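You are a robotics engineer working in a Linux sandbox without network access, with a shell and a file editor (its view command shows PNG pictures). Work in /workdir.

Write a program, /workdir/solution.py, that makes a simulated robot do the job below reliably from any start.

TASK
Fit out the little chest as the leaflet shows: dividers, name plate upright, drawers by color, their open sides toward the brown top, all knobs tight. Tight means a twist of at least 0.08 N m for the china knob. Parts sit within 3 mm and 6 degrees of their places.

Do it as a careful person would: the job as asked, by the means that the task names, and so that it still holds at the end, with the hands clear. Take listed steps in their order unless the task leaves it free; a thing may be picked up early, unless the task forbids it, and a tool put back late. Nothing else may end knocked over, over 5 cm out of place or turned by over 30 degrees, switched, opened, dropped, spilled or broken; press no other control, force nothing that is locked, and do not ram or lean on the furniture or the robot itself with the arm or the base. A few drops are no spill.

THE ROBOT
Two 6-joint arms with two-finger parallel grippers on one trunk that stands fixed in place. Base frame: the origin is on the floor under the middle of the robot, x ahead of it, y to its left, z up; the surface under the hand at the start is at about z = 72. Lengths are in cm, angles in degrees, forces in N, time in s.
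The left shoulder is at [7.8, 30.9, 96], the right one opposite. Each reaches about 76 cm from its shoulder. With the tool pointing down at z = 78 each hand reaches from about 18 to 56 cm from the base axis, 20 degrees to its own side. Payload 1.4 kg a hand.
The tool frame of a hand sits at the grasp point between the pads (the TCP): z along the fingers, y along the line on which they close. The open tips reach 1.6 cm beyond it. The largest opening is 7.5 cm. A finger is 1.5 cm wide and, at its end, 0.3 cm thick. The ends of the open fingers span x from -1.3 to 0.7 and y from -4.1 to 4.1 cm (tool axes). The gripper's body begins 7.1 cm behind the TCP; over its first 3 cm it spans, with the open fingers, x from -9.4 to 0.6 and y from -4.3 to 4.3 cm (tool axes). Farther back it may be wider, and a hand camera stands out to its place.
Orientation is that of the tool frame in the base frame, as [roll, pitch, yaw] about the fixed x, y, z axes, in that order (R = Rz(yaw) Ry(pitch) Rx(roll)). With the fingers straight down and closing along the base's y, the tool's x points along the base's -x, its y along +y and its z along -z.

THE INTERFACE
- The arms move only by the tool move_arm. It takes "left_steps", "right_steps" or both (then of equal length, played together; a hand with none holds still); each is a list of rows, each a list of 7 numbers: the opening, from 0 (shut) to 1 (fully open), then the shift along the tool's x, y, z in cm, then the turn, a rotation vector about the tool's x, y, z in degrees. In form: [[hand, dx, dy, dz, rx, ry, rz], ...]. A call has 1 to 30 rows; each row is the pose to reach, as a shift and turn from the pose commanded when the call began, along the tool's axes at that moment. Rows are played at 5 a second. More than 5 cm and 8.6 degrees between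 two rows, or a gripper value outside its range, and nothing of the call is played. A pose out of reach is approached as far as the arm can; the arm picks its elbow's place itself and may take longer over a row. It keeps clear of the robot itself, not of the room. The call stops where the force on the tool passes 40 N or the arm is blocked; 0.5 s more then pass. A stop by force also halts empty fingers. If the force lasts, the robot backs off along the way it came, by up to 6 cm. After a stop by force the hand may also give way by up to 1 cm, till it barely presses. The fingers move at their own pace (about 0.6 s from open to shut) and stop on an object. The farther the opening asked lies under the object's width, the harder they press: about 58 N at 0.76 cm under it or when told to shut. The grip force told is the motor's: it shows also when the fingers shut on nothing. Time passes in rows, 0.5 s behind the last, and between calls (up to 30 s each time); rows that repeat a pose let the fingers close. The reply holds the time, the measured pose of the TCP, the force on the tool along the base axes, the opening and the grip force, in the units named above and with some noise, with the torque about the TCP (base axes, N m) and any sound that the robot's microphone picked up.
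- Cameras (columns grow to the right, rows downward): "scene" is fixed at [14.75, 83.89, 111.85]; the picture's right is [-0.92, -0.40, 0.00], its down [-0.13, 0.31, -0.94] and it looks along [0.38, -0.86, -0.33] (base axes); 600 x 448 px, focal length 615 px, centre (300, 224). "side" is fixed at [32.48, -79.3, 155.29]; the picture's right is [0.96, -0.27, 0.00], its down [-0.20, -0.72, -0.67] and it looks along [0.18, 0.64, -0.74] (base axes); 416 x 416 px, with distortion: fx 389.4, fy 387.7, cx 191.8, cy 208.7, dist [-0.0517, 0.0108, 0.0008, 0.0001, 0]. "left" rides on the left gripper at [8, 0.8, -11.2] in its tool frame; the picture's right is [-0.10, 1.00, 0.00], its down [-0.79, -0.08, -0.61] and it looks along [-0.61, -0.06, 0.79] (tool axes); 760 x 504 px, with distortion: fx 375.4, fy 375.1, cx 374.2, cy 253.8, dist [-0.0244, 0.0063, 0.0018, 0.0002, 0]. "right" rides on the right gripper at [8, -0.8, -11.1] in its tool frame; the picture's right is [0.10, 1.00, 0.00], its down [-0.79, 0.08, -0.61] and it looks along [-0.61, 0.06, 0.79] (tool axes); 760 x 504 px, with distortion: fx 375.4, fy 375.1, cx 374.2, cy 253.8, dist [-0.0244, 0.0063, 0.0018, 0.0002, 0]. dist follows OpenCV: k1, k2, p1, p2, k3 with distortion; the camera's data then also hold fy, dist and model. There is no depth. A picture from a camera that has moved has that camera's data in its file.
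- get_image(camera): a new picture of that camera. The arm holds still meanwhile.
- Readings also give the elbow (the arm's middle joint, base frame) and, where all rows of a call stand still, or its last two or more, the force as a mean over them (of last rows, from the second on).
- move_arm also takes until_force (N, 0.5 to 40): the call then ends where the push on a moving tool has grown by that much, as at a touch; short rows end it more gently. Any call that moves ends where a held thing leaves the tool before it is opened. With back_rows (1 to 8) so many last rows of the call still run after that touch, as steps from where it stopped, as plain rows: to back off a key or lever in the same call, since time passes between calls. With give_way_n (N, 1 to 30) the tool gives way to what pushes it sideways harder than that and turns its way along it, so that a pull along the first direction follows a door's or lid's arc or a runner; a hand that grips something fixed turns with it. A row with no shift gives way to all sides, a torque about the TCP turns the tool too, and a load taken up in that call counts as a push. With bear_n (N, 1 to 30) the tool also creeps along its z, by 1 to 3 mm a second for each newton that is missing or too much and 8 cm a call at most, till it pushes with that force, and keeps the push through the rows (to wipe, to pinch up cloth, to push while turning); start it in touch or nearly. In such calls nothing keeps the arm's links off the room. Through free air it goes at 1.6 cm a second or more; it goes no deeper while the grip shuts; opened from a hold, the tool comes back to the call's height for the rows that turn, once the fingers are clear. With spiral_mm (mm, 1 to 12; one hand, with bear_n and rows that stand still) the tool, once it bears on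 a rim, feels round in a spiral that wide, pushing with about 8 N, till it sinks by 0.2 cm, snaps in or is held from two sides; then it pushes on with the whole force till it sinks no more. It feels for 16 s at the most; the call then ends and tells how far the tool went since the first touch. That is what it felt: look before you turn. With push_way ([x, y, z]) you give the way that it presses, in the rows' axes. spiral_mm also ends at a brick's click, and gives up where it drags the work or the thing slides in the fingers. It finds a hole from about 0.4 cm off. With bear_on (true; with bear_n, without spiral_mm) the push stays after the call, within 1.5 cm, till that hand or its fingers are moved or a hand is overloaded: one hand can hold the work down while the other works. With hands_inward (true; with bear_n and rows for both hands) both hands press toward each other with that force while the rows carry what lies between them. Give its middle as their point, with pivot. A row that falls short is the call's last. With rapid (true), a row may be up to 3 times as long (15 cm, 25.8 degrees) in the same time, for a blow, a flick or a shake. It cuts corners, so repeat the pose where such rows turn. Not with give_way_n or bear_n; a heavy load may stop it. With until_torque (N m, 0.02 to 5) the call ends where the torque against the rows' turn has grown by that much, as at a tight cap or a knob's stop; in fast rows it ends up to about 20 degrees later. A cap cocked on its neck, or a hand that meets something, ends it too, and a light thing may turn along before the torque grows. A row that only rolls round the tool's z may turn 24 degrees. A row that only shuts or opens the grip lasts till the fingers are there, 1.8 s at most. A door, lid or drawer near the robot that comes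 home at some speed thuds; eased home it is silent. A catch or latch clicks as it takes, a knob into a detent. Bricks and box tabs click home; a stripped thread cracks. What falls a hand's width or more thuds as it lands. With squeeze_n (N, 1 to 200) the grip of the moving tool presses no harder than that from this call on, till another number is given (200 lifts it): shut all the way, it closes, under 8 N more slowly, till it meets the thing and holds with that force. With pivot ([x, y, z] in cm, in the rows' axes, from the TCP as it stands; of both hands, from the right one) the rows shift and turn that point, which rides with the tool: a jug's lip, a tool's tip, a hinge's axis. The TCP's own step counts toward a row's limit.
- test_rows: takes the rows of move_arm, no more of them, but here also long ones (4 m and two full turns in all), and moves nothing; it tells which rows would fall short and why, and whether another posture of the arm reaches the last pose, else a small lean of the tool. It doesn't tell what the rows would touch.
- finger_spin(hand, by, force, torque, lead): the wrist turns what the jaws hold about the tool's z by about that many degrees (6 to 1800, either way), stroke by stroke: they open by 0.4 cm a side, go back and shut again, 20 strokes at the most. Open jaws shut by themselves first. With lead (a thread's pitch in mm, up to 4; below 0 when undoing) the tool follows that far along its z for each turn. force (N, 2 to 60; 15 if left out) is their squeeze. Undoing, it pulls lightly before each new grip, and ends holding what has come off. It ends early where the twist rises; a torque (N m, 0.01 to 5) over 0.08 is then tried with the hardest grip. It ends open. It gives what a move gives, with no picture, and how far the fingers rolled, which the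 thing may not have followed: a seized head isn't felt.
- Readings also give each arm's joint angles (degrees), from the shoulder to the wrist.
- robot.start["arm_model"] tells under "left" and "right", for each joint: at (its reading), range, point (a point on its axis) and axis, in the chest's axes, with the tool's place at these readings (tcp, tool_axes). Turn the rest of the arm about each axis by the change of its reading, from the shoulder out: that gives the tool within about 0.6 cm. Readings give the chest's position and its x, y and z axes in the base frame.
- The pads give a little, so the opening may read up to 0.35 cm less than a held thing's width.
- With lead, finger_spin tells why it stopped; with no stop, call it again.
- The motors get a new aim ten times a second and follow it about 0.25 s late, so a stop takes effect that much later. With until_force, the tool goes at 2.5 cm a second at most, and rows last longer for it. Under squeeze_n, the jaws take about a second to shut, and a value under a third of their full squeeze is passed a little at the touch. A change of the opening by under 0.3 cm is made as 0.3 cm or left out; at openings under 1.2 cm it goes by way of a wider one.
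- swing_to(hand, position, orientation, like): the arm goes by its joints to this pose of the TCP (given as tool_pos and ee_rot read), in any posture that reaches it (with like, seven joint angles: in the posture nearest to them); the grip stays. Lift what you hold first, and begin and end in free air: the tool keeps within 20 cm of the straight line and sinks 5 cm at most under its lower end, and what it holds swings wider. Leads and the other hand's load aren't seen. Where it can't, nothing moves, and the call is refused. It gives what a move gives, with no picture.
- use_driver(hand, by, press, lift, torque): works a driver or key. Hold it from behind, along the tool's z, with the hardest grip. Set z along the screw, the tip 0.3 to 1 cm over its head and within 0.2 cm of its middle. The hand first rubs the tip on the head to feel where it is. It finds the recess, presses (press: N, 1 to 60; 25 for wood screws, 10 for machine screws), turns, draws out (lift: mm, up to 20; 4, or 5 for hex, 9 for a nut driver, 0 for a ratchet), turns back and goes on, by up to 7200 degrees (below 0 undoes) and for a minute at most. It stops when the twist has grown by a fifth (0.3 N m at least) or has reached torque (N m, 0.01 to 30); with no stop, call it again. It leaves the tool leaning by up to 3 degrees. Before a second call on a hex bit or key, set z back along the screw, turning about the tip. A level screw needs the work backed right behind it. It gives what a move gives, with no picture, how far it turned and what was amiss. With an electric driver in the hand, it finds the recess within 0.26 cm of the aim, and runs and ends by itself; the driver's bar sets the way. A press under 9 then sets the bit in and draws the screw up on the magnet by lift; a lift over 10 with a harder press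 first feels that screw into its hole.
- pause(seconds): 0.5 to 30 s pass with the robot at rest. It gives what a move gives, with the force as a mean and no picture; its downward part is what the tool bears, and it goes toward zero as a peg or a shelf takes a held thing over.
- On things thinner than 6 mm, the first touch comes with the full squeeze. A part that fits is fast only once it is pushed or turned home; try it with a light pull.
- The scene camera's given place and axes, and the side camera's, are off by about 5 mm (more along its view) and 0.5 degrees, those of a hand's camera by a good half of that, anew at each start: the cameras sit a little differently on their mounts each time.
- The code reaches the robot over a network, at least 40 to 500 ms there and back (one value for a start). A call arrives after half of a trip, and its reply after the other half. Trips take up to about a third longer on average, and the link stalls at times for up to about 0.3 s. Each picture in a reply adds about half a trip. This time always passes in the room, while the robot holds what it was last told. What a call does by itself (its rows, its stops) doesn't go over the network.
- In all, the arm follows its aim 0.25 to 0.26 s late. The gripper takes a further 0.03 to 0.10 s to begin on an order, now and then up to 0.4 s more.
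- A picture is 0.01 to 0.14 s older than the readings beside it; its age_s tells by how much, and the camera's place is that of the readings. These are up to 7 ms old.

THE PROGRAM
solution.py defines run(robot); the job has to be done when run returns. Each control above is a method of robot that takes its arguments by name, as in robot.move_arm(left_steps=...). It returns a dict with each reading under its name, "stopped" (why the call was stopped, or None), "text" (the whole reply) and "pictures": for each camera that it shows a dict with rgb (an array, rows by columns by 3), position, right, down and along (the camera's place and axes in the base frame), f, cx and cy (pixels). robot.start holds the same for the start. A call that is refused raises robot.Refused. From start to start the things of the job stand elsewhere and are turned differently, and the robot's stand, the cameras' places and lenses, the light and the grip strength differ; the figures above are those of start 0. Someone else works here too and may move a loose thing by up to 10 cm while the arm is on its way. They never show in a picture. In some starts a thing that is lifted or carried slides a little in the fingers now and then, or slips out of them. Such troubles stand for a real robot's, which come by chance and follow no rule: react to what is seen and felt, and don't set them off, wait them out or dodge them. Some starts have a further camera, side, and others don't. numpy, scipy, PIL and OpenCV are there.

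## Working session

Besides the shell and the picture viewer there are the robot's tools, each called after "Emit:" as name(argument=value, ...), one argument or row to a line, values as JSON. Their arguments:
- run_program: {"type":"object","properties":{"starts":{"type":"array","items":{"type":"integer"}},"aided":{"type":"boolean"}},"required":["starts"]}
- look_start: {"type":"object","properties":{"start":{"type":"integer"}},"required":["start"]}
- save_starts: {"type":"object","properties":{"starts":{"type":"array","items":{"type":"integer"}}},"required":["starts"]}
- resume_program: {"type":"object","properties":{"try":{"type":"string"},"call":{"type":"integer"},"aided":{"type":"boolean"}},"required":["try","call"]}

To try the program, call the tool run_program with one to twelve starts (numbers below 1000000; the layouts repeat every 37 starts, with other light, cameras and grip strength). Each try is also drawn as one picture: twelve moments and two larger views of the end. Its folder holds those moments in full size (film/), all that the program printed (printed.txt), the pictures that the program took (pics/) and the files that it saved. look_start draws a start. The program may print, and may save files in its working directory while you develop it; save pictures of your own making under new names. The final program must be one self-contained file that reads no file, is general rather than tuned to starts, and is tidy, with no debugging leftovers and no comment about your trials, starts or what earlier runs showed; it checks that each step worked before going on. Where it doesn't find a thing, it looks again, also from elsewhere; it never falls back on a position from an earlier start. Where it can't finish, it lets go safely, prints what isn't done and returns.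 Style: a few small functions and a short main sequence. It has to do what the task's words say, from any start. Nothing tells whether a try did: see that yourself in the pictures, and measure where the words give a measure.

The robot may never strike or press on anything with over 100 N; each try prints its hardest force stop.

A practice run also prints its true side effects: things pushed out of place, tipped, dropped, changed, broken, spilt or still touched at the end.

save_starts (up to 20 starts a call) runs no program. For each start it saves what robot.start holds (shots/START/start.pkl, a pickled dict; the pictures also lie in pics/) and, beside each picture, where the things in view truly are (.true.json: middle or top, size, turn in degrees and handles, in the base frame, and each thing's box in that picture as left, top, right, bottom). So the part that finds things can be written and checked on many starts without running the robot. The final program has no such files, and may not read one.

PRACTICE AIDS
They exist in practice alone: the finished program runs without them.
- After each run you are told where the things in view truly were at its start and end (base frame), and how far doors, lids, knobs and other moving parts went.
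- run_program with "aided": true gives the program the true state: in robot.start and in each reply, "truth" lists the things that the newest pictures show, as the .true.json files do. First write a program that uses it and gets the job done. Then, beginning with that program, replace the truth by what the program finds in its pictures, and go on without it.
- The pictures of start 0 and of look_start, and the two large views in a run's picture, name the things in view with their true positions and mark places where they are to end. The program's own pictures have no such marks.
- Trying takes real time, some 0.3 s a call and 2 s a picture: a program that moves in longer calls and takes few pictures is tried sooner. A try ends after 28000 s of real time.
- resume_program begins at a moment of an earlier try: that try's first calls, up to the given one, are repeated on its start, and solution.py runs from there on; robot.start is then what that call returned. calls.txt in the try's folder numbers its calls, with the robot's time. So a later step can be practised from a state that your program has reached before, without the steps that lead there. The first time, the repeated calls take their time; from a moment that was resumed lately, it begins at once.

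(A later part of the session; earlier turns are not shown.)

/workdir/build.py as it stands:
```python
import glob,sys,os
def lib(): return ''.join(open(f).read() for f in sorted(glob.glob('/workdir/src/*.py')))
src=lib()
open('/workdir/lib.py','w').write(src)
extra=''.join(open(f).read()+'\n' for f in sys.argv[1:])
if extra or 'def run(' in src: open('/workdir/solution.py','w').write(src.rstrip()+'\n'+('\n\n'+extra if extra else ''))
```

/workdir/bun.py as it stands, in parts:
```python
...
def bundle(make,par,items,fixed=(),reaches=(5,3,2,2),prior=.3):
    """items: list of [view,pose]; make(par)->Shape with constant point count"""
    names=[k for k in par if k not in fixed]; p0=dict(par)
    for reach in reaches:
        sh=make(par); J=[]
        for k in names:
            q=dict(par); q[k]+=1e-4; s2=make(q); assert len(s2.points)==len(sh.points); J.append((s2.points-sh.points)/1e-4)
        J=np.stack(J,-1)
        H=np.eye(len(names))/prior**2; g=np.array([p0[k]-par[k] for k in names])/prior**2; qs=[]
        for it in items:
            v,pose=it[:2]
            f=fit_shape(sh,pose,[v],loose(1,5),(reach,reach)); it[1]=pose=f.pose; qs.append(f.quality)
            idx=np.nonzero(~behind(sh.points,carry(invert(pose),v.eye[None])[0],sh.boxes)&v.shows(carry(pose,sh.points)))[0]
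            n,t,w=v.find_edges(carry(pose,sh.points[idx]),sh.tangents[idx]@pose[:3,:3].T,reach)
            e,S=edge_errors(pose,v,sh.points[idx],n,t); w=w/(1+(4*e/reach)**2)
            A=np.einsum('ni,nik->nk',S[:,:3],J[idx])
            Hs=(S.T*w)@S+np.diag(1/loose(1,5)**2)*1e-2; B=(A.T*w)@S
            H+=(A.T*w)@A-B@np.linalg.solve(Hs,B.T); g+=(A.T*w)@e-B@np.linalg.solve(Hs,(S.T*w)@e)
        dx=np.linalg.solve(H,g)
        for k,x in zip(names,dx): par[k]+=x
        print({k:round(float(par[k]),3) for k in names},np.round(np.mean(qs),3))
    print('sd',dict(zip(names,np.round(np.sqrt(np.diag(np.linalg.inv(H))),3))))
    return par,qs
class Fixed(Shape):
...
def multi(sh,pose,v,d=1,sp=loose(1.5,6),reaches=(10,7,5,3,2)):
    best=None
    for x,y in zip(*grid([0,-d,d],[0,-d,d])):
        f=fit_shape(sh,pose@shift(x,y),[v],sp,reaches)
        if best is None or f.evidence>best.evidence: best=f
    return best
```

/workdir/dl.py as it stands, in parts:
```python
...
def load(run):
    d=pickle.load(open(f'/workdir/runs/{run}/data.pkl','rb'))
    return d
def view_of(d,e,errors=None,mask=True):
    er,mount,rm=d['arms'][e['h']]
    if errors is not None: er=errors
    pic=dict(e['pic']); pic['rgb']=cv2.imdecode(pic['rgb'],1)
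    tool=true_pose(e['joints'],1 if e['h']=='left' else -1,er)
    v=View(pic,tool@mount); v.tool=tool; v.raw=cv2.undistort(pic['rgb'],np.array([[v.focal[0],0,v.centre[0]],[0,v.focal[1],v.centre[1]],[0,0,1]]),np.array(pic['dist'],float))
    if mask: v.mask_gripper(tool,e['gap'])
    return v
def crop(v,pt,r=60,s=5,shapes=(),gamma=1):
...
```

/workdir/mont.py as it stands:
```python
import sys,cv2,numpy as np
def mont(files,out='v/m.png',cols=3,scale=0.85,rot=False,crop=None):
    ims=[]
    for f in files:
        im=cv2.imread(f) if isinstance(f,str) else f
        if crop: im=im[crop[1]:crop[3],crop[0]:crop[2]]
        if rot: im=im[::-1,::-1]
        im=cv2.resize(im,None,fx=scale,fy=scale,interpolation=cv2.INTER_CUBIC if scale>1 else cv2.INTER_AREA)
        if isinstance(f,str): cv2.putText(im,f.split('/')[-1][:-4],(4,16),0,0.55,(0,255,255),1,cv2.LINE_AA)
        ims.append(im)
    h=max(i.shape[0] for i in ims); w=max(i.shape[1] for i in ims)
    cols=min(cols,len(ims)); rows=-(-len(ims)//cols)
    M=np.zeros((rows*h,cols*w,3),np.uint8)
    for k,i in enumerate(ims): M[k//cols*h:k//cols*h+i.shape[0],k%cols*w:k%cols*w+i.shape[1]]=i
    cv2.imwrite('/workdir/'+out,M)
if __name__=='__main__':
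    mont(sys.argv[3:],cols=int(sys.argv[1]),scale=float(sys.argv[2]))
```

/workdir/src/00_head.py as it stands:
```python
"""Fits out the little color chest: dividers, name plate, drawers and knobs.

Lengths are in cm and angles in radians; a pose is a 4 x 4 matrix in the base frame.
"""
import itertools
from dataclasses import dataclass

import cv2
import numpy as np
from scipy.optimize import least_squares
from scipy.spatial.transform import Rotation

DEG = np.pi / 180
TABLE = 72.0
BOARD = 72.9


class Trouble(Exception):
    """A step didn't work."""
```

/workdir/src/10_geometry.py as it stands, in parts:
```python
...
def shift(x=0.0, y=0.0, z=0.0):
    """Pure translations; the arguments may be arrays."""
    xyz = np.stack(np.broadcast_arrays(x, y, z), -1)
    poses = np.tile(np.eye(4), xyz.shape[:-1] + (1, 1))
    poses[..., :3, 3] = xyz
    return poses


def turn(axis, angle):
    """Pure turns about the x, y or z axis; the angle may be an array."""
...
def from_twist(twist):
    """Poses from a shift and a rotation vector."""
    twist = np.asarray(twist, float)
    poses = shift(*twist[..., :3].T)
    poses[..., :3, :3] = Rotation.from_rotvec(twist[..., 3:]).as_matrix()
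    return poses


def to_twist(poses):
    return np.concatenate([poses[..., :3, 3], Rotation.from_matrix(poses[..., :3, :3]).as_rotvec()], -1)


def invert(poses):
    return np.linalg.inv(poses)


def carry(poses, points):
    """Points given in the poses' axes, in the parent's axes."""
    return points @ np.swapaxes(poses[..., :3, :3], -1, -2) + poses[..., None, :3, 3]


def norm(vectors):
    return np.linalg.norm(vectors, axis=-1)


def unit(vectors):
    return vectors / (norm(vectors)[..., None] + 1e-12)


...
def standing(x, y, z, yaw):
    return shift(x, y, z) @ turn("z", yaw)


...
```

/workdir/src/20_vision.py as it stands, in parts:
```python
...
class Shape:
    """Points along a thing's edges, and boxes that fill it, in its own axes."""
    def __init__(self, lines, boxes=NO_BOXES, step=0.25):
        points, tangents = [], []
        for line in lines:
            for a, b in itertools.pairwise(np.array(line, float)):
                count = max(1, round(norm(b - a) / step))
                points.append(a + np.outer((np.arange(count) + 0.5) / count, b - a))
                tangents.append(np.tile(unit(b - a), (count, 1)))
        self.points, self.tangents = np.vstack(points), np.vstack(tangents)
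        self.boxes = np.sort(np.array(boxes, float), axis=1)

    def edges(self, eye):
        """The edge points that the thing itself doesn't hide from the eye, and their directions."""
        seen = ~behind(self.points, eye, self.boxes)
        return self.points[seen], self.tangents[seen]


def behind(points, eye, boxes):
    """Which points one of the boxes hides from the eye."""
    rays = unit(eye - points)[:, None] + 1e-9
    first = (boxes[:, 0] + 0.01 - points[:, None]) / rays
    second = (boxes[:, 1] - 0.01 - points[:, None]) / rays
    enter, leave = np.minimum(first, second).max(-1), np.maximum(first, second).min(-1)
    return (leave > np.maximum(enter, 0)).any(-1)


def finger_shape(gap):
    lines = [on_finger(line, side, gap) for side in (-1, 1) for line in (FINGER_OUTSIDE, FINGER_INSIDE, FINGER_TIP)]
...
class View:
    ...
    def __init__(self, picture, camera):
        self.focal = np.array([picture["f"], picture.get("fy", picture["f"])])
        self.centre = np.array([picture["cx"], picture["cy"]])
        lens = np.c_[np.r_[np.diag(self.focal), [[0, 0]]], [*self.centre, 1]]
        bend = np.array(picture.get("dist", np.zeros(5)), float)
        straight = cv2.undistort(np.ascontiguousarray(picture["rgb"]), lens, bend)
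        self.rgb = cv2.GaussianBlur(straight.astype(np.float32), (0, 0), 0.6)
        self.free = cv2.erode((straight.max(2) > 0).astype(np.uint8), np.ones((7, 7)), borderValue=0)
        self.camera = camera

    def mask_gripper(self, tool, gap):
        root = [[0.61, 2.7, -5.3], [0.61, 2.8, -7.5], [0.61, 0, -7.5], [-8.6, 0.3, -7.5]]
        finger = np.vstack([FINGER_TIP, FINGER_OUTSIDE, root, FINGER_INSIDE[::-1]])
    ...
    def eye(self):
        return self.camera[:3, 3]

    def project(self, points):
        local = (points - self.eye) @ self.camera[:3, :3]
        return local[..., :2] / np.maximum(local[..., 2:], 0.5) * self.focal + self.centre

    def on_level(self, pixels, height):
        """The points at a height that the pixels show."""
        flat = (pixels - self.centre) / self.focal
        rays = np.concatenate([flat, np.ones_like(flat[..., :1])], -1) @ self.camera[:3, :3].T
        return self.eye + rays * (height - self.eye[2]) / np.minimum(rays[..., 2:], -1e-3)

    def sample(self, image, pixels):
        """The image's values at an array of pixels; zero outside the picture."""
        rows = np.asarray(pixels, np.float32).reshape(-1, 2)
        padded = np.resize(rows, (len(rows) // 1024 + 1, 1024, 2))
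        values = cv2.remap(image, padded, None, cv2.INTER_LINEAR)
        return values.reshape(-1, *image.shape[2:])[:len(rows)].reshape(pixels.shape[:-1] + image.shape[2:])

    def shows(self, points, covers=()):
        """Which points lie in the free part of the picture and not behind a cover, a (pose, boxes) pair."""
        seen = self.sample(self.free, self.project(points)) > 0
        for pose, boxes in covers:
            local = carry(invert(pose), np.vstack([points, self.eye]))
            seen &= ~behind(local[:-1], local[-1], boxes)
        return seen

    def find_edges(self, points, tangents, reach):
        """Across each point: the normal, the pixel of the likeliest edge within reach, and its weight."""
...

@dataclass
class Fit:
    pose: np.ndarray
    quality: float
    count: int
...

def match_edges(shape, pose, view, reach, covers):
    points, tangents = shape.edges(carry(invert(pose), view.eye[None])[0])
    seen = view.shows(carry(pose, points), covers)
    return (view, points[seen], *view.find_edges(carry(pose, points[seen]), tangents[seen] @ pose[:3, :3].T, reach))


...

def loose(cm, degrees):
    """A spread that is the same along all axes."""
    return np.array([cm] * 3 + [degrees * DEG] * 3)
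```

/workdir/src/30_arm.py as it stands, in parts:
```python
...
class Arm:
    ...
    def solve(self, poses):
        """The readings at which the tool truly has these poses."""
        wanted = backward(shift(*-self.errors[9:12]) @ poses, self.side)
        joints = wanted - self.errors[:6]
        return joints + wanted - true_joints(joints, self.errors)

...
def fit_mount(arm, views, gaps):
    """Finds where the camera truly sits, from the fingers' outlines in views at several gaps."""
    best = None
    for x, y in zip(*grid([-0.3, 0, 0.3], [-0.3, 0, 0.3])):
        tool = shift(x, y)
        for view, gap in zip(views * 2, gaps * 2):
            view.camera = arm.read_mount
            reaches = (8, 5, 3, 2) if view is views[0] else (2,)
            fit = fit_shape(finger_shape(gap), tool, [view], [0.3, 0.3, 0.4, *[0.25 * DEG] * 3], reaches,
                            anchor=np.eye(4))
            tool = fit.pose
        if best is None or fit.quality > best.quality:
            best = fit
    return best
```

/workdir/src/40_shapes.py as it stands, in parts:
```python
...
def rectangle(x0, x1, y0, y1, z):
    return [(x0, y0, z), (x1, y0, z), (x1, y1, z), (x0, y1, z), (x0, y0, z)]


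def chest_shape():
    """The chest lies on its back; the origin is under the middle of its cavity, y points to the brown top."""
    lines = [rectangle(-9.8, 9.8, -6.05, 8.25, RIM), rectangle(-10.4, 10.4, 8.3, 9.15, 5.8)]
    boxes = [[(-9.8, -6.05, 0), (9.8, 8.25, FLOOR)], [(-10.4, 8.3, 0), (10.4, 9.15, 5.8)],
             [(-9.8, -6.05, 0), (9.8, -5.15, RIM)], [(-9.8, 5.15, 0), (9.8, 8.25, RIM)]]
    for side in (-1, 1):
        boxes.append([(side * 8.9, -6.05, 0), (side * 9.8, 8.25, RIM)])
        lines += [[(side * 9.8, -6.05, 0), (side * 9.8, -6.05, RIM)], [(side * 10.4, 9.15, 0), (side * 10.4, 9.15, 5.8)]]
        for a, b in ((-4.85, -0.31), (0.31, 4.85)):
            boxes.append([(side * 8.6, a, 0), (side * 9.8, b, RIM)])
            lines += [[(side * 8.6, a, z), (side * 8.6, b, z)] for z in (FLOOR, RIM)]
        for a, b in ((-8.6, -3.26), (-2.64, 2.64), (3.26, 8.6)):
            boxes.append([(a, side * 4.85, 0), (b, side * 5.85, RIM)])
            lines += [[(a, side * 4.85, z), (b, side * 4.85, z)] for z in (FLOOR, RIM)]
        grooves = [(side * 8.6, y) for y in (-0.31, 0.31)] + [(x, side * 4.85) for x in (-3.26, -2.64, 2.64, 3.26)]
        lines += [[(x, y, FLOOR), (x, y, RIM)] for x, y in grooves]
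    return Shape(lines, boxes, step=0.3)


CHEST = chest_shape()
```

```bash
cd /workdir && python3 - <<'E'
import re
s=open('src/20_vision.py').read()
old=s[s.index('def match_edges'):s.index('def loose')]
new='''def match_edges(shape, frame, inner, view, reach, covers):
    """The shape's visible edge points in the frame's axes, and the edges that the view has near them."""
    pose = frame @ inner
    points, tangents = shape.edges(place(invert(pose), view.eye))
    seen = view.shows(carry(pose, points), covers)
    found = view.find_edges(carry(pose, points[seen]), tangents[seen] @ pose[:3, :3].T, reach)
    return view, carry(inner, points[seen]), *found


def edge_errors(frame, view, points, normals, targets):
    """How far the edges lie from the projected points, and how that changes with a twist of the frame."""
    to_camera = invert(view.camera) @ frame
    local = carry(to_camera, points)
    pull = normals * view.focal / local[:, 2:]
    pull = np.c_[pull, -(pull * local[:, :2]).sum(1) / local[:, 2]] @ to_camera[:3, :3]
    return ((targets - view.project(carry(frame, points))) * normals).sum(1), np.c_[pull, np.cross(points, pull)]


def fit_shape(shape, pose, view, spread, reaches=(8, 5, 3, 2), covers=(), anchor=None, axes=None):
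    """Moves a shape onto the edges in a view. The spread tells how far it may lie from the anchor,
    along and about the given axes. Both are the first pose unless they are given."""
    anchor = pose if anchor is None else anchor
    axes = anchor if axes is None else axes
    inner = invert(axes) @ anchor
    frame = pose @ invert(inner)
    stiffness = np.diag(1 / np.square(spread))
    for reach in reaches:
        *match, weights = match_edges(shape, frame, inner, view, reach, covers)
        if len(weights) < 8:
            return Fit(pose, 0.0, 0)
        for _ in range(2):
            errors, slopes = edge_errors(frame, *match)
            weighted = slopes.T * weights / (1 + (4 * errors / reach) ** 2)
            back = stiffness @ to_twist(invert(frame) @ axes)
            frame = frame @ from_twist(np.linalg.solve(weighted @ slopes + stiffness, weighted @ errors + back))
    return Fit(frame @ inner, float(np.mean(weights * (abs(errors) < 1))), len(weights))


'''
s=s.replace(old,new)
s=s.replace('''def behind(points, eye, boxes):
    """Which points one of the boxes hides from the eye."""
    rays = unit(eye - points)[:, None] + 1e-9
    first = (boxes[:, 0] + 0.01 - points[:, None]) / rays
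    second = (boxes[:, 1] - 0.01 - points[:, None]) / rays
    enter, leave = np.minimum(first, second).max(-1), np.maximum(first, second).min(-1)
    return (leave > np.maximum(enter, 0)).any(-1)
''','''def behind(points, eye, boxes):
    """Which points one of the boxes hides from the eye."""
    enter, leave = 0.0, 1.0
    for axis in range(3):
        ray = eye[axis] - points[:, axis] + 1e-9
        first = (boxes[:, :1, axis] + 0.01 - points[:, axis]) / ray
        second = (boxes[:, 1:, axis] - 0.01 - points[:, axis]) / ray
        enter, leave = np.maximum(enter, np.minimum(first, second)), np.minimum(leave, np.maximum(first, second))
    return (leave > enter).any(0)
''')
open('src/20_vision.py','w').write(s)
s=open('src/10_geometry.py').read()
s=s.replace('''def norm(vectors):''','''def place(poses, point):
    return poses[..., :3, :3] @ np.asarray(point, float) + poses[..., :3, 3]


def norm(vectors):''')
open('src/10_geometry.py','w').write(s)
s=open('src/30_arm.py').read()
s=s.replace("tool, [view], [0.3","tool, view, [0.3")
open('src/30_arm.py','w').write(s)
s=open('bun.py').read()
s=s.replace("pose,[v],","pose,v,").replace("pose@shift(x,y),[v],","pose@shift(x,y),v,")
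open('bun.py','w').write(s)
E
python3 build.py
cat > g_plate.py <<'E'
from bun import *
from mont import mont
def circ(x,y,z,r,n=12): return [(x+r*np.cos(a),y+r*np.sin(a),z) for a in np.linspace(0,2*np.pi,n+1)]
def make(p):
    X,Y=p['X'],p['Y']
    a=Fixed([circ(s*2.1,0,1,p['r']/np.cos(np.pi/12)) for s in (-1,1)],[[(-X,-Y,0),(X,Y,1)]],1)
    b=Fixed([rectangle(-X,X,-Y,Y,z) for z in (p['z0'],1)],a.boxes,14)
    a.points=np.vstack([a.points,b.points]); a.tangents=np.vstack([a.tangents,b.tangents]); return a
par=dict(X=2.7,Y=1.,r=.3,z0=0.)
items=[]
for r in ('008_start4','008_start12'):
    d=load(r)
    for i,e in enumerate(d['log']):
        v=view_of(d,e)
        for t in d['truth']:
            c=np.array(t['centre'])
            if 'plate' in t['name'] and v.shows(c[None]).all() and norm(c-v.eye)<45:
                f=multi(make(par),standing(*c[:2],t['foot_top_z'][0],t['yaw']*DEG),v,.5,loose(.7,1)); print(f.quality)
                if f.quality>.5: items.append([v,f.pose,t])
par,qs=bundle(make,par,items)
ims=[crop(v,place(p,[0,0,1]),60,4,[(make(par),p)]) for v,p,t in items]
# rectified text
T=[]
for v,p,t in items:
    x,y=np.meshgrid(np.arange(-2.7,2.7,.0125),np.arange(1,-1,-.0125))
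    T.append(v.sample(v.rgb,v.project(carry(p,np.stack([x,y,x*0+1],-1))))[:,:,::-1].clip(0,255).astype(np.uint8))
mont(ims+T,cols=len(ims),scale=1)
E
python3 g_plate.py
```

```text
0.4812893569469452
0.4833293557167053
0.9521928429603577
0.46984684467315674
{'X': 2.69, 'Y': 0.993, 'r': 0.287, 'z0': 0.132} 0.968
{'X': 2.691, 'Y': 0.997, 'r': 0.287, 'z0': 0.116} 0.969
{'X': 2.691, 'Y': 1.0, 'r': 0.287, 'z0': 0.087} 0.969
{'X': 2.691, 'Y': 1.0, 'r': 0.286, 'z0': 0.076} 0.938
sd {'X': np.float64(0.027), 'Y': np.float64(0.045), 'r': np.float64(0.014), 'z0': np.float64(0.18)}
```

View /workdir/v/m.png

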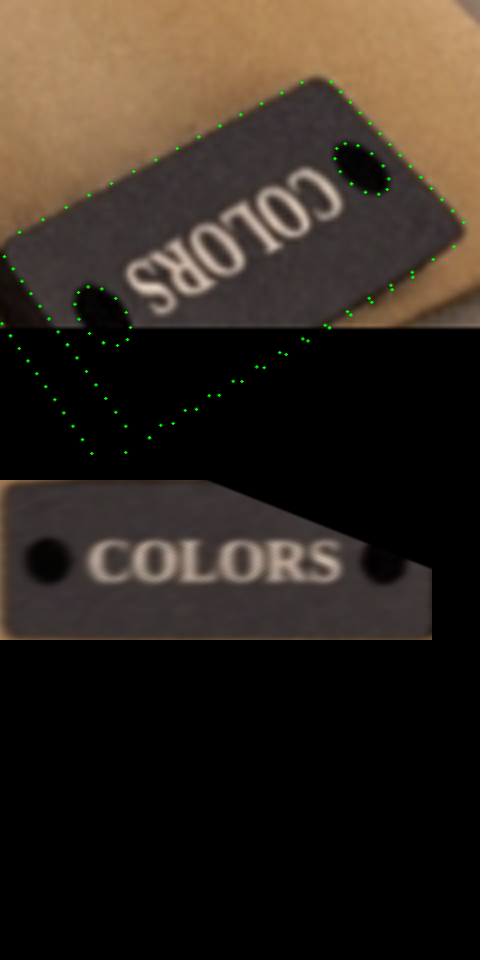

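```bash
cd /workdir && python3 - <<'E'
s=open('src/00_head.py').read()
s=s.replace("from dataclasses import dataclass\n","from dataclasses import dataclass\nfrom functools import cached_property\n")
open('src/00_head.py','w').write(s)
s=open('src/20_vision.py').read()
s=s.replace('''

@dataclass
class Fit:''','''
    def edge_maps(self, shrink):
        """Of the shrunk picture, for each of 8 directions: how well an edge that runs this way shows nearby."""
        if shrink not in self.maps:
            small, free = (cv2.resize(image, None, fx=1 / shrink, fy=1 / shrink, interpolation=cv2.INTER_AREA)
                           for image in (np.sqrt(self.rgb + 10), self.free.astype(np.float32)))
            slope = cv2.Sobel(small, -1, 1, 0) + 1j * cv2.Sobel(small, -1, 0, 1)
            doubled = (slope ** 2).sum(2)
            size = np.sqrt(abs(doubled))
            strength = np.minimum(size / 4, 1) * size / (cv2.dilate(size, np.ones((3, 3))) + 0.01) * (free > 0.99)
            maps = []
            for way in range(8):
                match = np.maximum(-np.cos(np.angle(doubled) - way * np.pi / 4), 0) ** 4
                near = cv2.GaussianBlur(cv2.dilate((strength * match).astype(np.float32), np.ones((3, 3))), (0, 0), 1.0)
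                maps.append(np.pad((near - 0.6 * cv2.blur(near, (21, 21)) - 0.1) * free, 1))
            self.maps[shrink] = np.array(maps)
        return self.maps[shrink]


def scan(shape, pose, view, radius, covers=()):
    """Slides a shape over the view, by a radius in cm at most. Gives its best score and the pose that has it."""
    middle = place(pose, shape.middle)
    scale = view.focal[0] / max((middle - view.eye) @ view.camera[:3, 2], 5)
    shrink = int(np.clip(shape.radius * scale / 28 + 0.5, 1, 6))
    maps = view.edge_maps(shrink)
    points, tangents = shape.edges(place(invert(pose), view.eye))
    seen = view.uncovered(carry(pose, points), covers)
    points, tangents = carry(pose, points[seen]), tangents[seen] @ pose[:3, :3].T
    pixels = view.project(points)
    along = view.project(points + 0.01 * tangents) - pixels
    ways = np.round(np.arctan2(along[:, 1], along[:, 0]) * 8 / np.pi).astype(int) % 8
    reach = int(radius * scale / shrink / 2) + 1
    steps = 2 * np.arange(-reach, reach + 1)
    columns, rows = np.round((pixels.T + 0.5) / shrink + 0.5).astype(int)[:, :, None] + steps
    looked_up = maps[ways[:, None, None], rows.clip(0, maps.shape[1] - 1)[:, :, None],
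                     columns.clip(0, maps.shape[2] - 1)[:, None]]
    scores = np.tensordot(np.minimum(norm(along) * 100 / scale, 1), looked_up, 1) / max(len(points), 1)
    row, column = np.unravel_index(scores.argmax(), scores.shape)
    moved = view.on_level(view.project(middle) + shrink * steps[[column, row]], middle[2])
    return scores.max(), shift(*moved - middle) @ pose


@dataclass
class Fit:''')
s=s.replace('''        self.camera = camera

    def mask''','''        self.camera = camera
        self.maps = {}

    def mask''')
s=s.replace('''    def shows(self, points, covers=()):
        """Which points lie in the free part of the picture and not behind a cover, a (pose, boxes) pair."""
        seen = self.sample(self.free, self.project(points)) > 0
        for pose, boxes in covers:
            local = carry(invert(pose), np.vstack([points, self.eye]))
            seen &= ~behind(local[:-1], local[-1], boxes)
        return seen
''','''    def uncovered(self, points, covers):
        """Which points lie behind none of the covers, which are pairs of a pose and boxes."""
        seen = np.ones(len(points), bool)
        for pose, boxes in covers:
            local = carry(invert(pose), np.vstack([points, self.eye]))
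            seen &= ~behind(local[:-1], local[-1], boxes)
        return seen

    def shows(self, points, covers=()):
        return (self.sample(self.free, self.project(points)) > 0) & self.uncovered(points, covers)
''')
s=s.replace('''        self.boxes = np.sort(np.array(boxes, float), axis=1)

''','''        self.boxes = np.sort(np.array(boxes, float), axis=1)
        low, high = self.points.min(0), self.points.max(0)
        self.middle, self.radius = (low + high) / 2, norm(high - low) / 2

''')
open('src/20_vision.py','w').write(s)
s=open('src/40_shapes.py').read()
s=s.replace('''def chest_shape():''','''def circle(x, y, z, radius, corners=12):
    radius /= np.cos(np.pi / corners)
    return [(x + radius * np.cos(a), y + radius * np.sin(a), z) for a in np.linspace(0, 2 * np.pi, corners + 1)]


def chest_shape():''')
s=s.replace('''CHEST = chest_shape()
''','''def divider_shape(half, notches, notches_up):
    """A divider stands on its origin's level and runs along x."""
    edge, other = (4.4, 0) if notches_up else (0, 4.4)
    outline = [(-half, other), (-half, edge)]
    for x in notches:
        outline += [(x - 0.31, edge), (x - 0.31, 2.2), (x + 0.31, 2.2), (x + 0.31, edge)]
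    outline += [(half, edge), (half, other), (-half, other)]
    lines = [[(x, y, z) for x, z in outline] for y in (-0.25, 0.25)]
    lines += [[(x, -0.25, z), (x, 0.25, z)] for x, z in outline[:-1]]
    ends = np.array([x for x, z in outline if z == edge]).reshape(-1, 2)
    boxes = [[(-half, -0.25, 2.2), (half, 0.25, other)]] + [[(a, -0.25, edge), (b, 0.25, other)] for a, b in ends]
    return Shape(lines, boxes, step=0.2)


def plate_shape():
    """The plate's origin is under its middle, y points to the top of its word."""
    lines = [line for z in (0.02, 1.0) for side in (-1, 1)
             for line in ([(-2.5, side, z), (2.5, side, z)], [(2.7 * side, -0.8, z), (2.7 * side, 0.8, z)])]
    lines += [circle(x, 0, 1, 0.29, 8) for x in (-2.1, 2.1)]
    return Shape(lines, [[(-2.7, -1, 0), (2.7, 1, 1)]], step=0.15)


def drawer_shape():
    """A drawer stands on its origin's level with its front up, y points to its open side."""
    lines = [line for z in (4.29, 5.17) for side in (-1, 1) for line in (
        [(-2.6, 2.42 * side, z), (2.6, 2.42 * side, z)], [(2.82 * side, -2.2, z), (2.82 * side, 2.2, z)])]
    lines += [rectangle(-2.56, 2.56, -2.2, 2.2, 0)]
    lines += [[(x, y, 0), (x, y, 4.25)] for x in (-2.56, 2.56) for y in (-2.2, 2.2)]
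    lines += [[(-2.25, 2.2, 4.25), (-2.25, 2.2, 0.3), (2.25, 2.2, 0.3), (2.25, 2.2, 4.25)]]
    boxes = [[(-2.82, -2.42, 4.29), (2.82, 2.42, 5.17)], [(-2.56, -2.2, 0), (2.56, 2.2, 4.3)],
             [(-0.3, -0.3, 5), (0.3, 0.3, 6.2)]]
    return Shape(lines, boxes)


class KnobShape(Shape):
    """A knob stands on its origin. Its outline, that of its oval head and its neck, depends on the eye."""
    HEAD, SIZE = np.array([0, 0, 1.78]), np.array([1.14, 1.14, 0.62])

    def __init__(self):
        super().__init__([circle(0, 0, 0, 0.75, 20)], [[(-1.05, -1.05, 1.15), (1.05, 1.05, 2.4)],
                                                       [(-0.55, -0.55, 0), (0.55, 0.55, 2)]])
        self.middle, self.radius = np.array([0, 0, 1.4]), 1.4

    def edges(self, eye):
        way = (eye - self.HEAD) / self.SIZE
        first = unit(np.cross(way, [0, 1e-6, 1]))
        second = unit(np.cross(way, first))
        cos, sin = (wave(np.arange(36) * 10 * DEG)[:, None] for wave in (np.cos, np.sin))
        head = self.HEAD + self.SIZE * (way / (way @ way) + (cos * first + sin * second) * np.sqrt(1 - 1 / (way @ way)))
        neck = np.array([side * first * r + [0, 0, z] for side in (-1, 1) for r, z in ((0.64, 0.3), (0.58, 0.6))])
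        foot = (self.points @ eye > 0) | (eye[2] < 0)
        points = np.vstack([head, neck, self.points[foot]])
        tangents = np.vstack([unit(self.SIZE * (cos * second - sin * first)), [[0, 0, 1]] * 4, self.tangents[foot]])
        offsets = (points - self.HEAD) / self.SIZE
        rays = unit(way - offsets)
        hidden = (norm(np.cross(offsets, rays)) < 0.99) & ((offsets * rays).sum(1) < 0)
        hidden |= behind(points, eye, self.boxes[1:])
        return points[~hidden], tangents[~hidden]


CHEST = chest_shape()
LONG_DIVIDER = divider_shape(8.85, (-2.95, 2.95), True)
SHORT_DIVIDER = divider_shape(5.1, (0,), False)
PLATE = plate_shape()
DRAWER = drawer_shape()
KNOB = KnobShape()
''')
open('src/40_shapes.py','w').write(s)
E
python3 build.py
cat > t_knob.py <<'E'
from bun import *
from mont import mont
import time
ims=[]
rests=[shift(z=0)]+[turn('z',a*DEG)@shift(z=1.12)@turn('y',74*DEG)@shift(z=-1.78) for a in range(0,360,30)]+[shift(z=2.4)@turn('y',np.pi)]
for r in ('008_start4','008_start12'):
    d=load(r)
    for i,e in enumerate(d['log']):
        if e['h']=='right':
            v=view_of(d,e)
            for t in d['truth']:
                c=np.array(t['centre'])
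                if 'knob' in t['name'] and v.shows(c[None])[0] and (norm(c-v.eye)<26 or t['tilt'] and norm(c-v.eye)<40):
                    z=72.9 if c[2]>73.8 else 72
                    t0=time.time()
                    S=[scan(KNOB,shift(c[0],c[1],z)@q,v,1.5) for q in rests]
                    F=[fit_shape(KNOB,p,v,[.5,.5,.3,.5*DEG,.5*DEG,10*DEG],(4,3,2),axes=shift(*place(p,[0,0,1.78]))) for s,p in S]
                    k=int(np.argmax([f.evidence for f in F])); f=F[k]
                    print(t['tilt'],'d %.0f'%norm(c-v.eye),k,np.array([s[0] for s in S])[[0,k,-1]],np.array([F[j].evidence for j in (0,1+np.argmax([f.evidence for f in F[1:-1]]),-1)]),round(f.quality,2),place(f.pose,[0,0,1.2])-c,'%.2fs'%(time.time()-t0))
                    ims.append((norm(c-v.eye)-20*(t['tilt']>0),crop(v,place(f.pose,[0,0,1.2]),40,4,[(KNOB,f.pose)])))
ims.sort(key=lambda a:a[0])
mont([i[1] for i in ims[:24]],cols=6,scale=1)
E
python3 t_knob.py
```

```text
74 d 26 4 [0.19 0.32 0.23] [-1.69 10.09 -0.9 ] 0.59 [-1.   -0.21 -0.26] 0.13s
0 d 21 0 [0.45 0.45 0.21] [23.12  5.79 10.65] 0.93 [-0.76 -0.05 -0.48] 0.04s
0 d 23 13 [0.44 0.22 0.22] [10.2   2.43 10.37] 0.6 [-0.83  0.    0.27] 0.11s
74 d 24 4 [0.17 0.35 0.19] [-5.33 17.58 -2.84] 0.82 [-0.66 -0.15  0.16] 0.10s
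0 d 23 0 [0.48 0.48 0.25] [22.8   4.11 11.71] 0.93 [-0.25 -0.16 -0.41] 0.04s
0 d 25 0 [0.48 0.48 0.26] [20.4   7.18  8.89] 0.86 [-0.7   0.06 -0.24] 0.04s
74 d 27 4 [0.12 0.17 0.2 ] [-1.75 12.2   4.55] 0.7 [-0.61  0.15 -0.22] 0.10s
0 d 22 0 [0.49 0.49 0.25] [21.2   2.94  8.69] 0.9 [-0.45 -0.02 -0.22] 0.04s
0 d 22 0 [0.47 0.47 0.23] [23.8   0.8  14.42] 0.95 [-0.65 -0.19 -0.26] 0.04s
74 d 29 4 [0.16 0.24 0.18] [-0.01 14.73  3.99] 0.78 [-0.98 -0.21 -0.03] 0.10s
0 d 24 6 [0.45 0.37 0.25] [12.57 16.42  8.95] 0.76 [ 0.22 -0.73 -0.31] 0.04s
180 d 38 13 [0.24 0.37 0.37] [ 8.22 10.71 21.99] 0.83 [-0.91 -0.32 -0.04] 0.11s
180 d 34 13 [0.3  0.52 0.52] [10.18 12.51 20.96] 0.85 [-0.85 -0.4   0.14] 0.10s
180 d 40 13 [0.37 0.44 0.44] [10.8  11.43 15.39] 0.71 [-0.81 -0.49 -0.16] 0.10s
180 d 38 13 [0.38 0.47 0.47] [ 7.8 11.8 26. ] 0.92 [-0.67 -0.39  0.01] 0.10s
0 d 21 0 [0.36 0.36 0.2 ] [21.51  4.74  3.14] 0.91 [-0.97 -0.66 -0.46] 0.10s
0 d 24 0 [0.51 0.51 0.29] [21.2   5.97 13.14] 0.9 [-0.82 -0.71 -0.22] 0.10s
0 d 24 0 [0.18 0.18 0.07] [ 7.2   6.6  -0.89] 0.82 [-1.   -0.74 -0.05] 0.04s
0 d 25 7 [0.47 0.39 0.25] [16.26 18.44  8.15] 0.8 [ 0.19 -0.31 -0.18] 0.10s
0 d 22 0 [0.47 0.47 0.26] [21.2   5.63  7.05] 0.9 [-0.86 -0.33 -0.16] 0.03s
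0 d 22 0 [0.45 0.45 0.25] [22.6   3.84  7.78] 0.95 [-0.84 -0.44 -0.06] 0.04s
180 d 26 13 [0.32 0.39 0.39] [ 7.4   8.17 23.8 ] 0.9 [-0.91 -0.48  0.13] 0.04s
0 d 24 0 [0.48 0.48 0.24] [22.2   7.14 10.4 ] 0.93 [-0.86 -0.54 -0.24] 0.10s
0 d 23 0 [0.43 0.43 0.27] [19.6   5.99  6.73] 0.88 [-0.85 -0.69 -0.12] 0.04s
180 d 29 13 [0.25 0.34 0.34] [ 3.84  7.99 22.33] 0.87 [-0.82 -0.78  0.2 ] 0.04s
```

View /workdir/v/m.png

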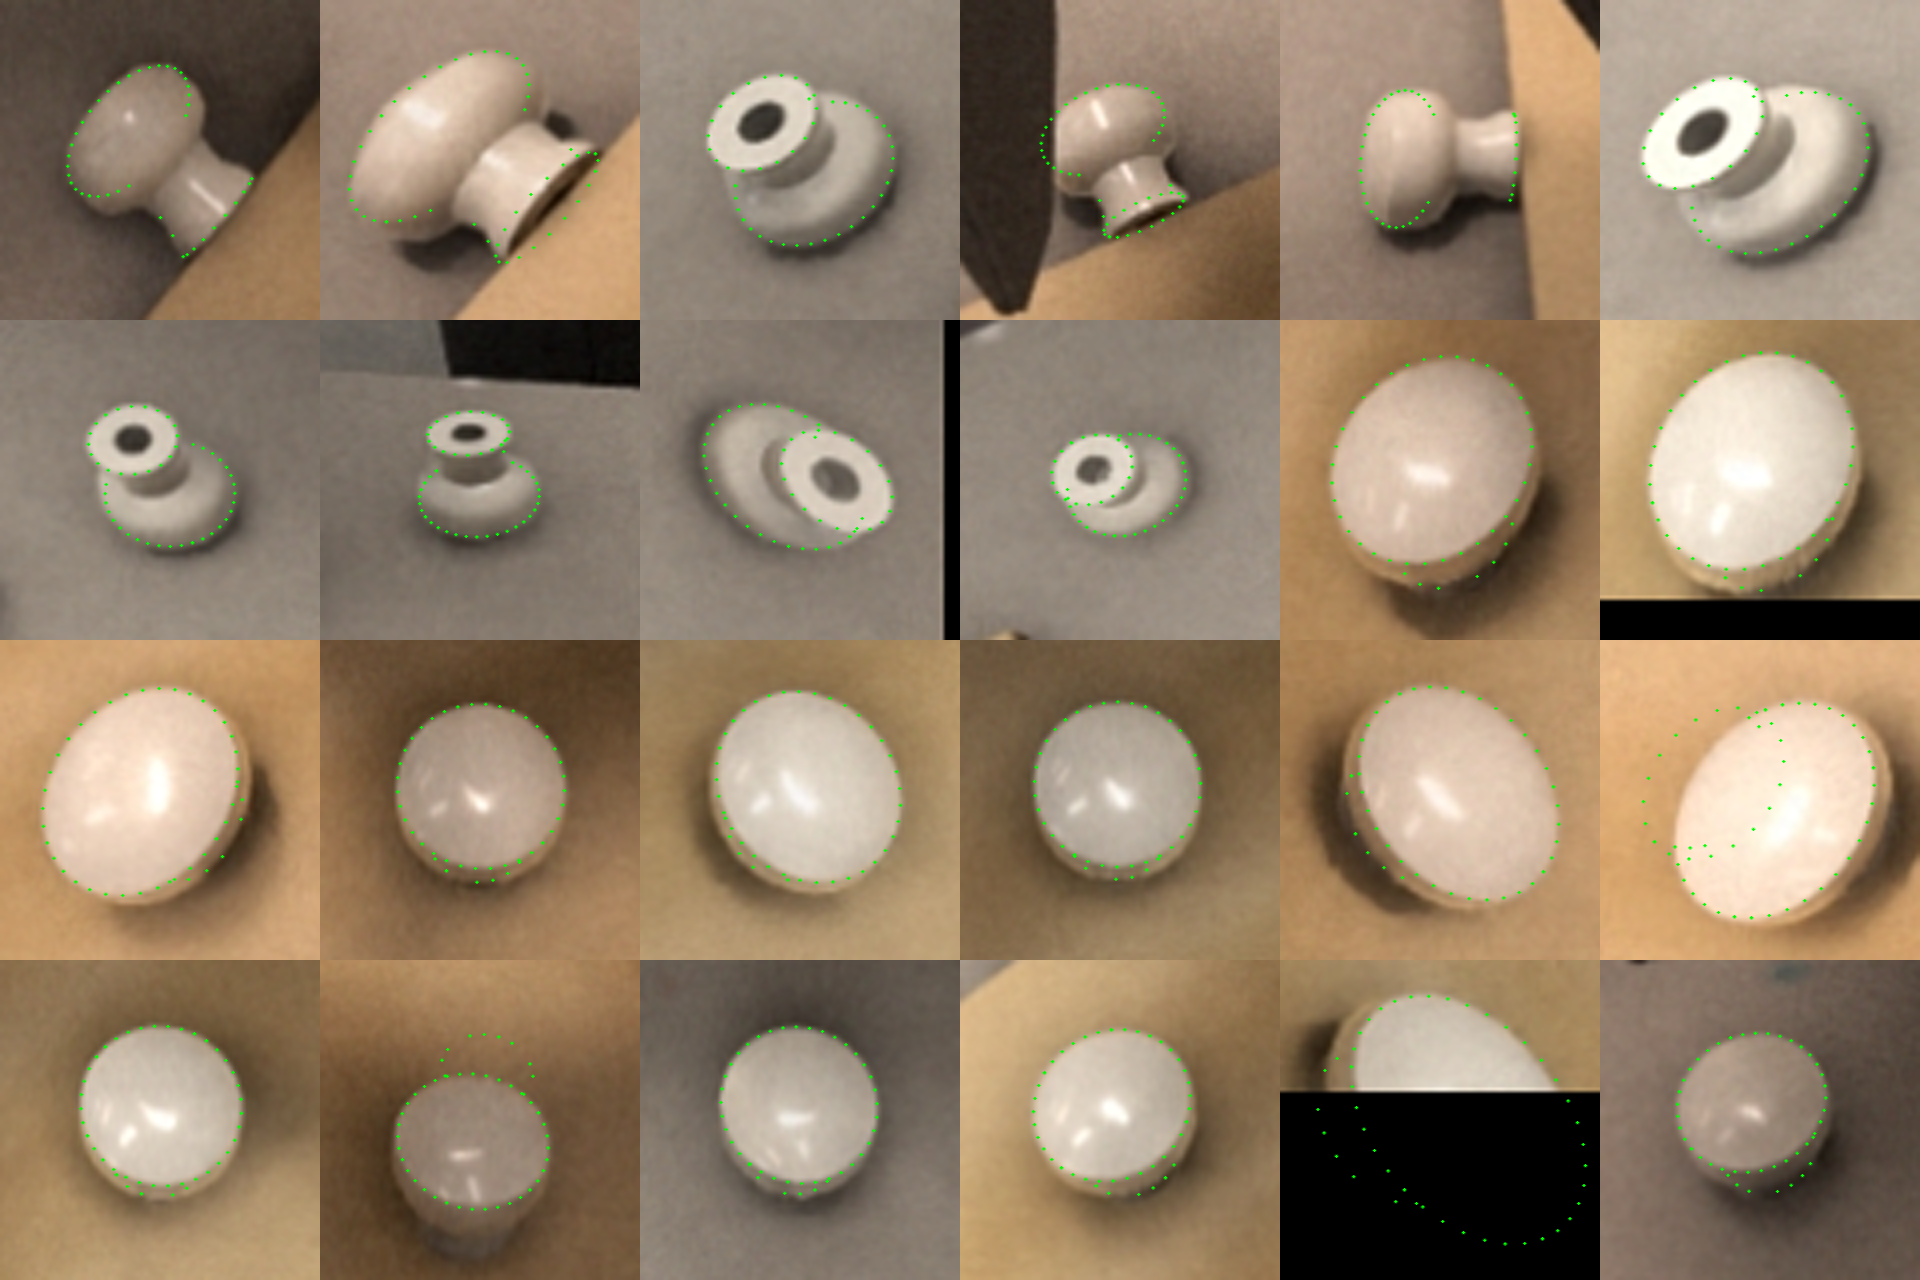

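```bash
cd /workdir && cat > g_knob.py <<'E'
from bun import *
from mont import mont
d=load('008_start4'); ims=[]
t=[t for t in d['truth'] if t['tilt']==74][0]; c=np.array(t['centre'])
for i in (22,24,26):
    v=view_of(d,d['log'][i])
    s,p=scan(KNOB,shift(c[0],c[1],72)@turn('z',90*DEG)@shift(z=1.12)@turn('y',74*DEG)@shift(z=-1.78),v,1.5)
    f=fit_shape(KNOB,p,v,[.5,.5,.1,.5*DEG,.5*DEG,15*DEG],(4,3,2),axes=shift(*place(p,[0,0,1.78])))
    eye=place(invert(f.pose),v.eye); print(eye/norm(eye)); P=f.pose@turn('z',np.arctan2(eye[1],eye[0]))
    y,z=np.meshgrid(np.arange(-1.5,1.5,.005),np.arange(2.8,-.4,-.005))
    im=v.sample(v.raw,v.project(carry(P,np.stack([y*0,y,z],-1))))[:,:,::-1].copy()
    im=(255*(im/255.)**.7).astype(np.uint8)
    for a in np.arange(-1.4,1.5,.2):
        for b in np.arange(0,2.7,.2): cv2.circle(im,(int((a+1.5)/.005),int((2.8-b)/.005)),2 if abs(a-round(a))>.01 and abs(b-round(b))>.01 else 3,(255,0,0),-1)
    ims.append(im)
mont(ims,scale=1)
E
python3 g_knob.py
```

```text
[-0.92  0.15 -0.35]
[-0.96  0.28  0.09]
[-0.72  0.68  0.11]
```

View /workdir/v/m.png

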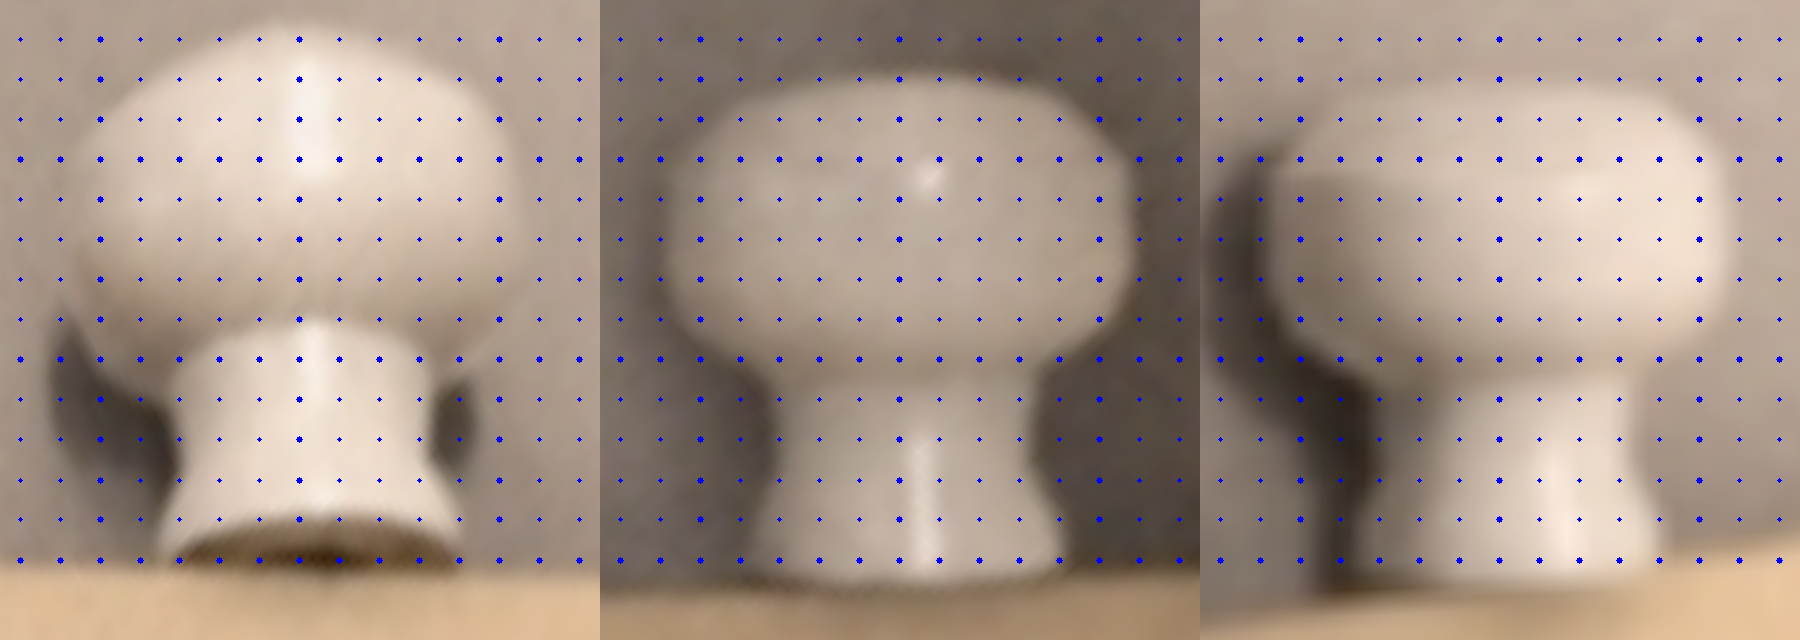

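```bash
cd /workdir && python3 - <<'E'
s=open('src/40_shapes.py').read()
old=s[s.index('class KnobShape'):s.index('CHEST = chest_shape()')]
new='''class KnobShape(Shape):
    """A knob stands on its origin. It is a turned body, so its outline depends on the eye."""
    RADII = np.array([0, 0.3, 0.8, 0.62, 0.62, 1.0, 1.15, 1.13, 0.8, 0])
    HEIGHTS = np.array([0, 0, 0, 0.5, 0.95, 1.15, 1.45, 1.93, 2.3, 2.4])

    def __init__(self):
        super().__init__([[(0, 0, 0), (0, 0, 2.8)]], [[(-1, -1, 1), (1, 1, 2.4)], [(-0.7, -0.7, 0), (0.7, 0.7, 1)]])
        way = np.arange(32) * np.pi / 16
        outward = np.c_[np.cos(way), np.sin(way), 0 * way]
        self.rings = self.RADII[:, None, None] * outward + self.HEIGHTS[:, None, None] * [0, 0, 1]
        self.around = np.tile(np.cross([0, 0, 1], outward), (len(self.rings), 1, 1))
        self.upward = unit(np.diff(self.rings, axis=0))

    def edges(self, eye):
        facing = (np.cross(self.around[1:], self.upward) * (eye - self.rings[1:])).sum(2) > 0
        on_ring = facing[:-1] != facing[1:]
        on_ring[:2] |= facing[0]
        on_ring[6] |= unit(eye)[2] > 0.65
        on_ring[2:4] = False
        on_band = (facing != np.roll(facing, 1, axis=1)) & (self.RADII[1:] * self.RADII[:-1] > 0)[:, None]
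        points = np.vstack([self.rings[1:-1][on_ring], ((self.rings[1:] + self.rings[:-1]) / 2)[on_band]])
        tangents = np.vstack([self.around[1:-1][on_ring], self.upward[on_band]])
        rises = (self.HEIGHTS[:, None] - points[:, 2]) / (eye[2] - points[:, 2] + 1e-9)
        crossings = points[:, :2] + rises[..., None] * (eye - points)[:, :2]
        hidden = ((rises > 1e-6) & (norm(crossings) < self.RADII[:, None] - 0.02)).any(0)
        return points[~hidden], tangents[~hidden]


'''
s=s.replace(old,new); open('src/40_shapes.py','w').write(s)
E
python3 build.py; sed -i 's/1\.78/1.7/g' t_knob.py; python3 t_knob.py
```

```text
74 d 26 4 [0.12 0.23 0.16] [ 3.19 12.56 -8.08] 0.52 [-1.01 -0.27 -0.27] 0.11s
0 d 21 0 [0.33 0.33 0.11] [29.3  13.83  2.73] 0.87 [-0.88 -0.21 -0.25] 0.03s
0 d 23 0 [0.42 0.42 0.11] [26.   16.23 -6.15] 0.83 [-1.18  0.01 -0.29] 0.10s
74 d 24 4 [0.18 0.34 0.13] [-4.33 17.   -3.28] 0.97 [-0.62 -0.12  0.03] 0.10s
0 d 23 0 [0.41 0.41 0.11] [27.92 14.8  -5.68] 0.87 [-0.41 -0.08 -0.16] 0.03s
0 d 25 0 [0.37 0.37 0.1 ] [29.5  15.08 -7.02] 0.87 [-0.78 -0.12 -0.02] 0.03s
74 d 27 2 [0.08 0.18 0.16] [ 6.1 20.2  0.4] 0.7 [-0.67 -0.28  0.15] 0.09s
0 d 22 0 [0.44 0.44 0.14] [33.38 19.53 -5.46] 0.96 [-0.52 -0.15 -0.01] 0.03s
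0 d 22 0 [0.44 0.44 0.11] [29.42 10.03 -2.87] 0.89 [-0.57 -0.3  -0.09] 0.03s
74 d 29 4 [0.16 0.27 0.14] [-4.13 16.88 -0.68] 0.91 [-0.95 -0.19 -0.08] 0.09s
0 d 24 0 [0.35 0.35 0.09] [ 21.84  17.07 -17.22] 0.72 [-0.76 -0.29 -0.13] 0.03s
180 d 38 13 [0.19 0.37 0.37] [17.73 11.17 56.22] 0.97 [-1.02 -0.35 -0.13] 0.09s
180 d 34 13 [0.27 0.45 0.45] [12.19 20.33 48.9 ] 0.92 [-1.04 -0.53 -0.15] 0.09s
180 d 40 13 [0.38 0.45 0.45] [ 5.2  18.44 45.1 ] 0.89 [-0.73 -0.43 -0.04] 0.09s
180 d 38 13 [0.39 0.5  0.5 ] [12.42 23.44 54.2 ] 0.99 [-0.71 -0.46 -0.19] 0.09s
0 d 21 0 [0.29 0.29 0.09] [27.14 13.27 -5.05] 0.89 [-1.08 -0.81 -0.22] 0.09s
0 d 24 0 [0.48 0.48 0.13] [29.4  19.33  2.23] 0.9 [-0.89 -0.68 -0.12] 0.09s
0 d 24 0 [0.14 0.14 0.05] [11.91  7.8  -7.99] 0.9 [-0.96 -0.63 -0.01] 0.03s
0 d 25 0 [0.36 0.36 0.07] [ 22.03  18.05 -10.66] 0.72 [-0.85 -0.47  0.02] 0.10s
0 d 22 0 [0.43 0.43 0.14] [29.4  15.08 -2.88] 0.9 [-0.9  -0.42 -0.03] 0.03s
0 d 22 0 [0.42 0.42 0.14] [32.2   5.3  -3.03] 0.96 [-0.88 -0.46 -0.02] 0.03s
180 d 26 13 [0.26 0.48 0.48] [14.99 23.74 47.21] 0.9 [-0.96 -0.39 -0.02] 0.03s
0 d 24 0 [0.42 0.42 0.11] [33.48 19.59 -4.52] 0.94 [-0.9  -0.7  -0.03] 0.09s
0 d 23 0 [0.41 0.41 0.14] [31.8  20.67 -1.28] 0.95 [-0.92 -0.75  0.  ] 0.03s
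180 d 29 13 [0.2  0.44 0.44] [ 9.5  13.79 50.4 ] 0.93 [-0.89 -0.62  0.  ] 0.03s
```

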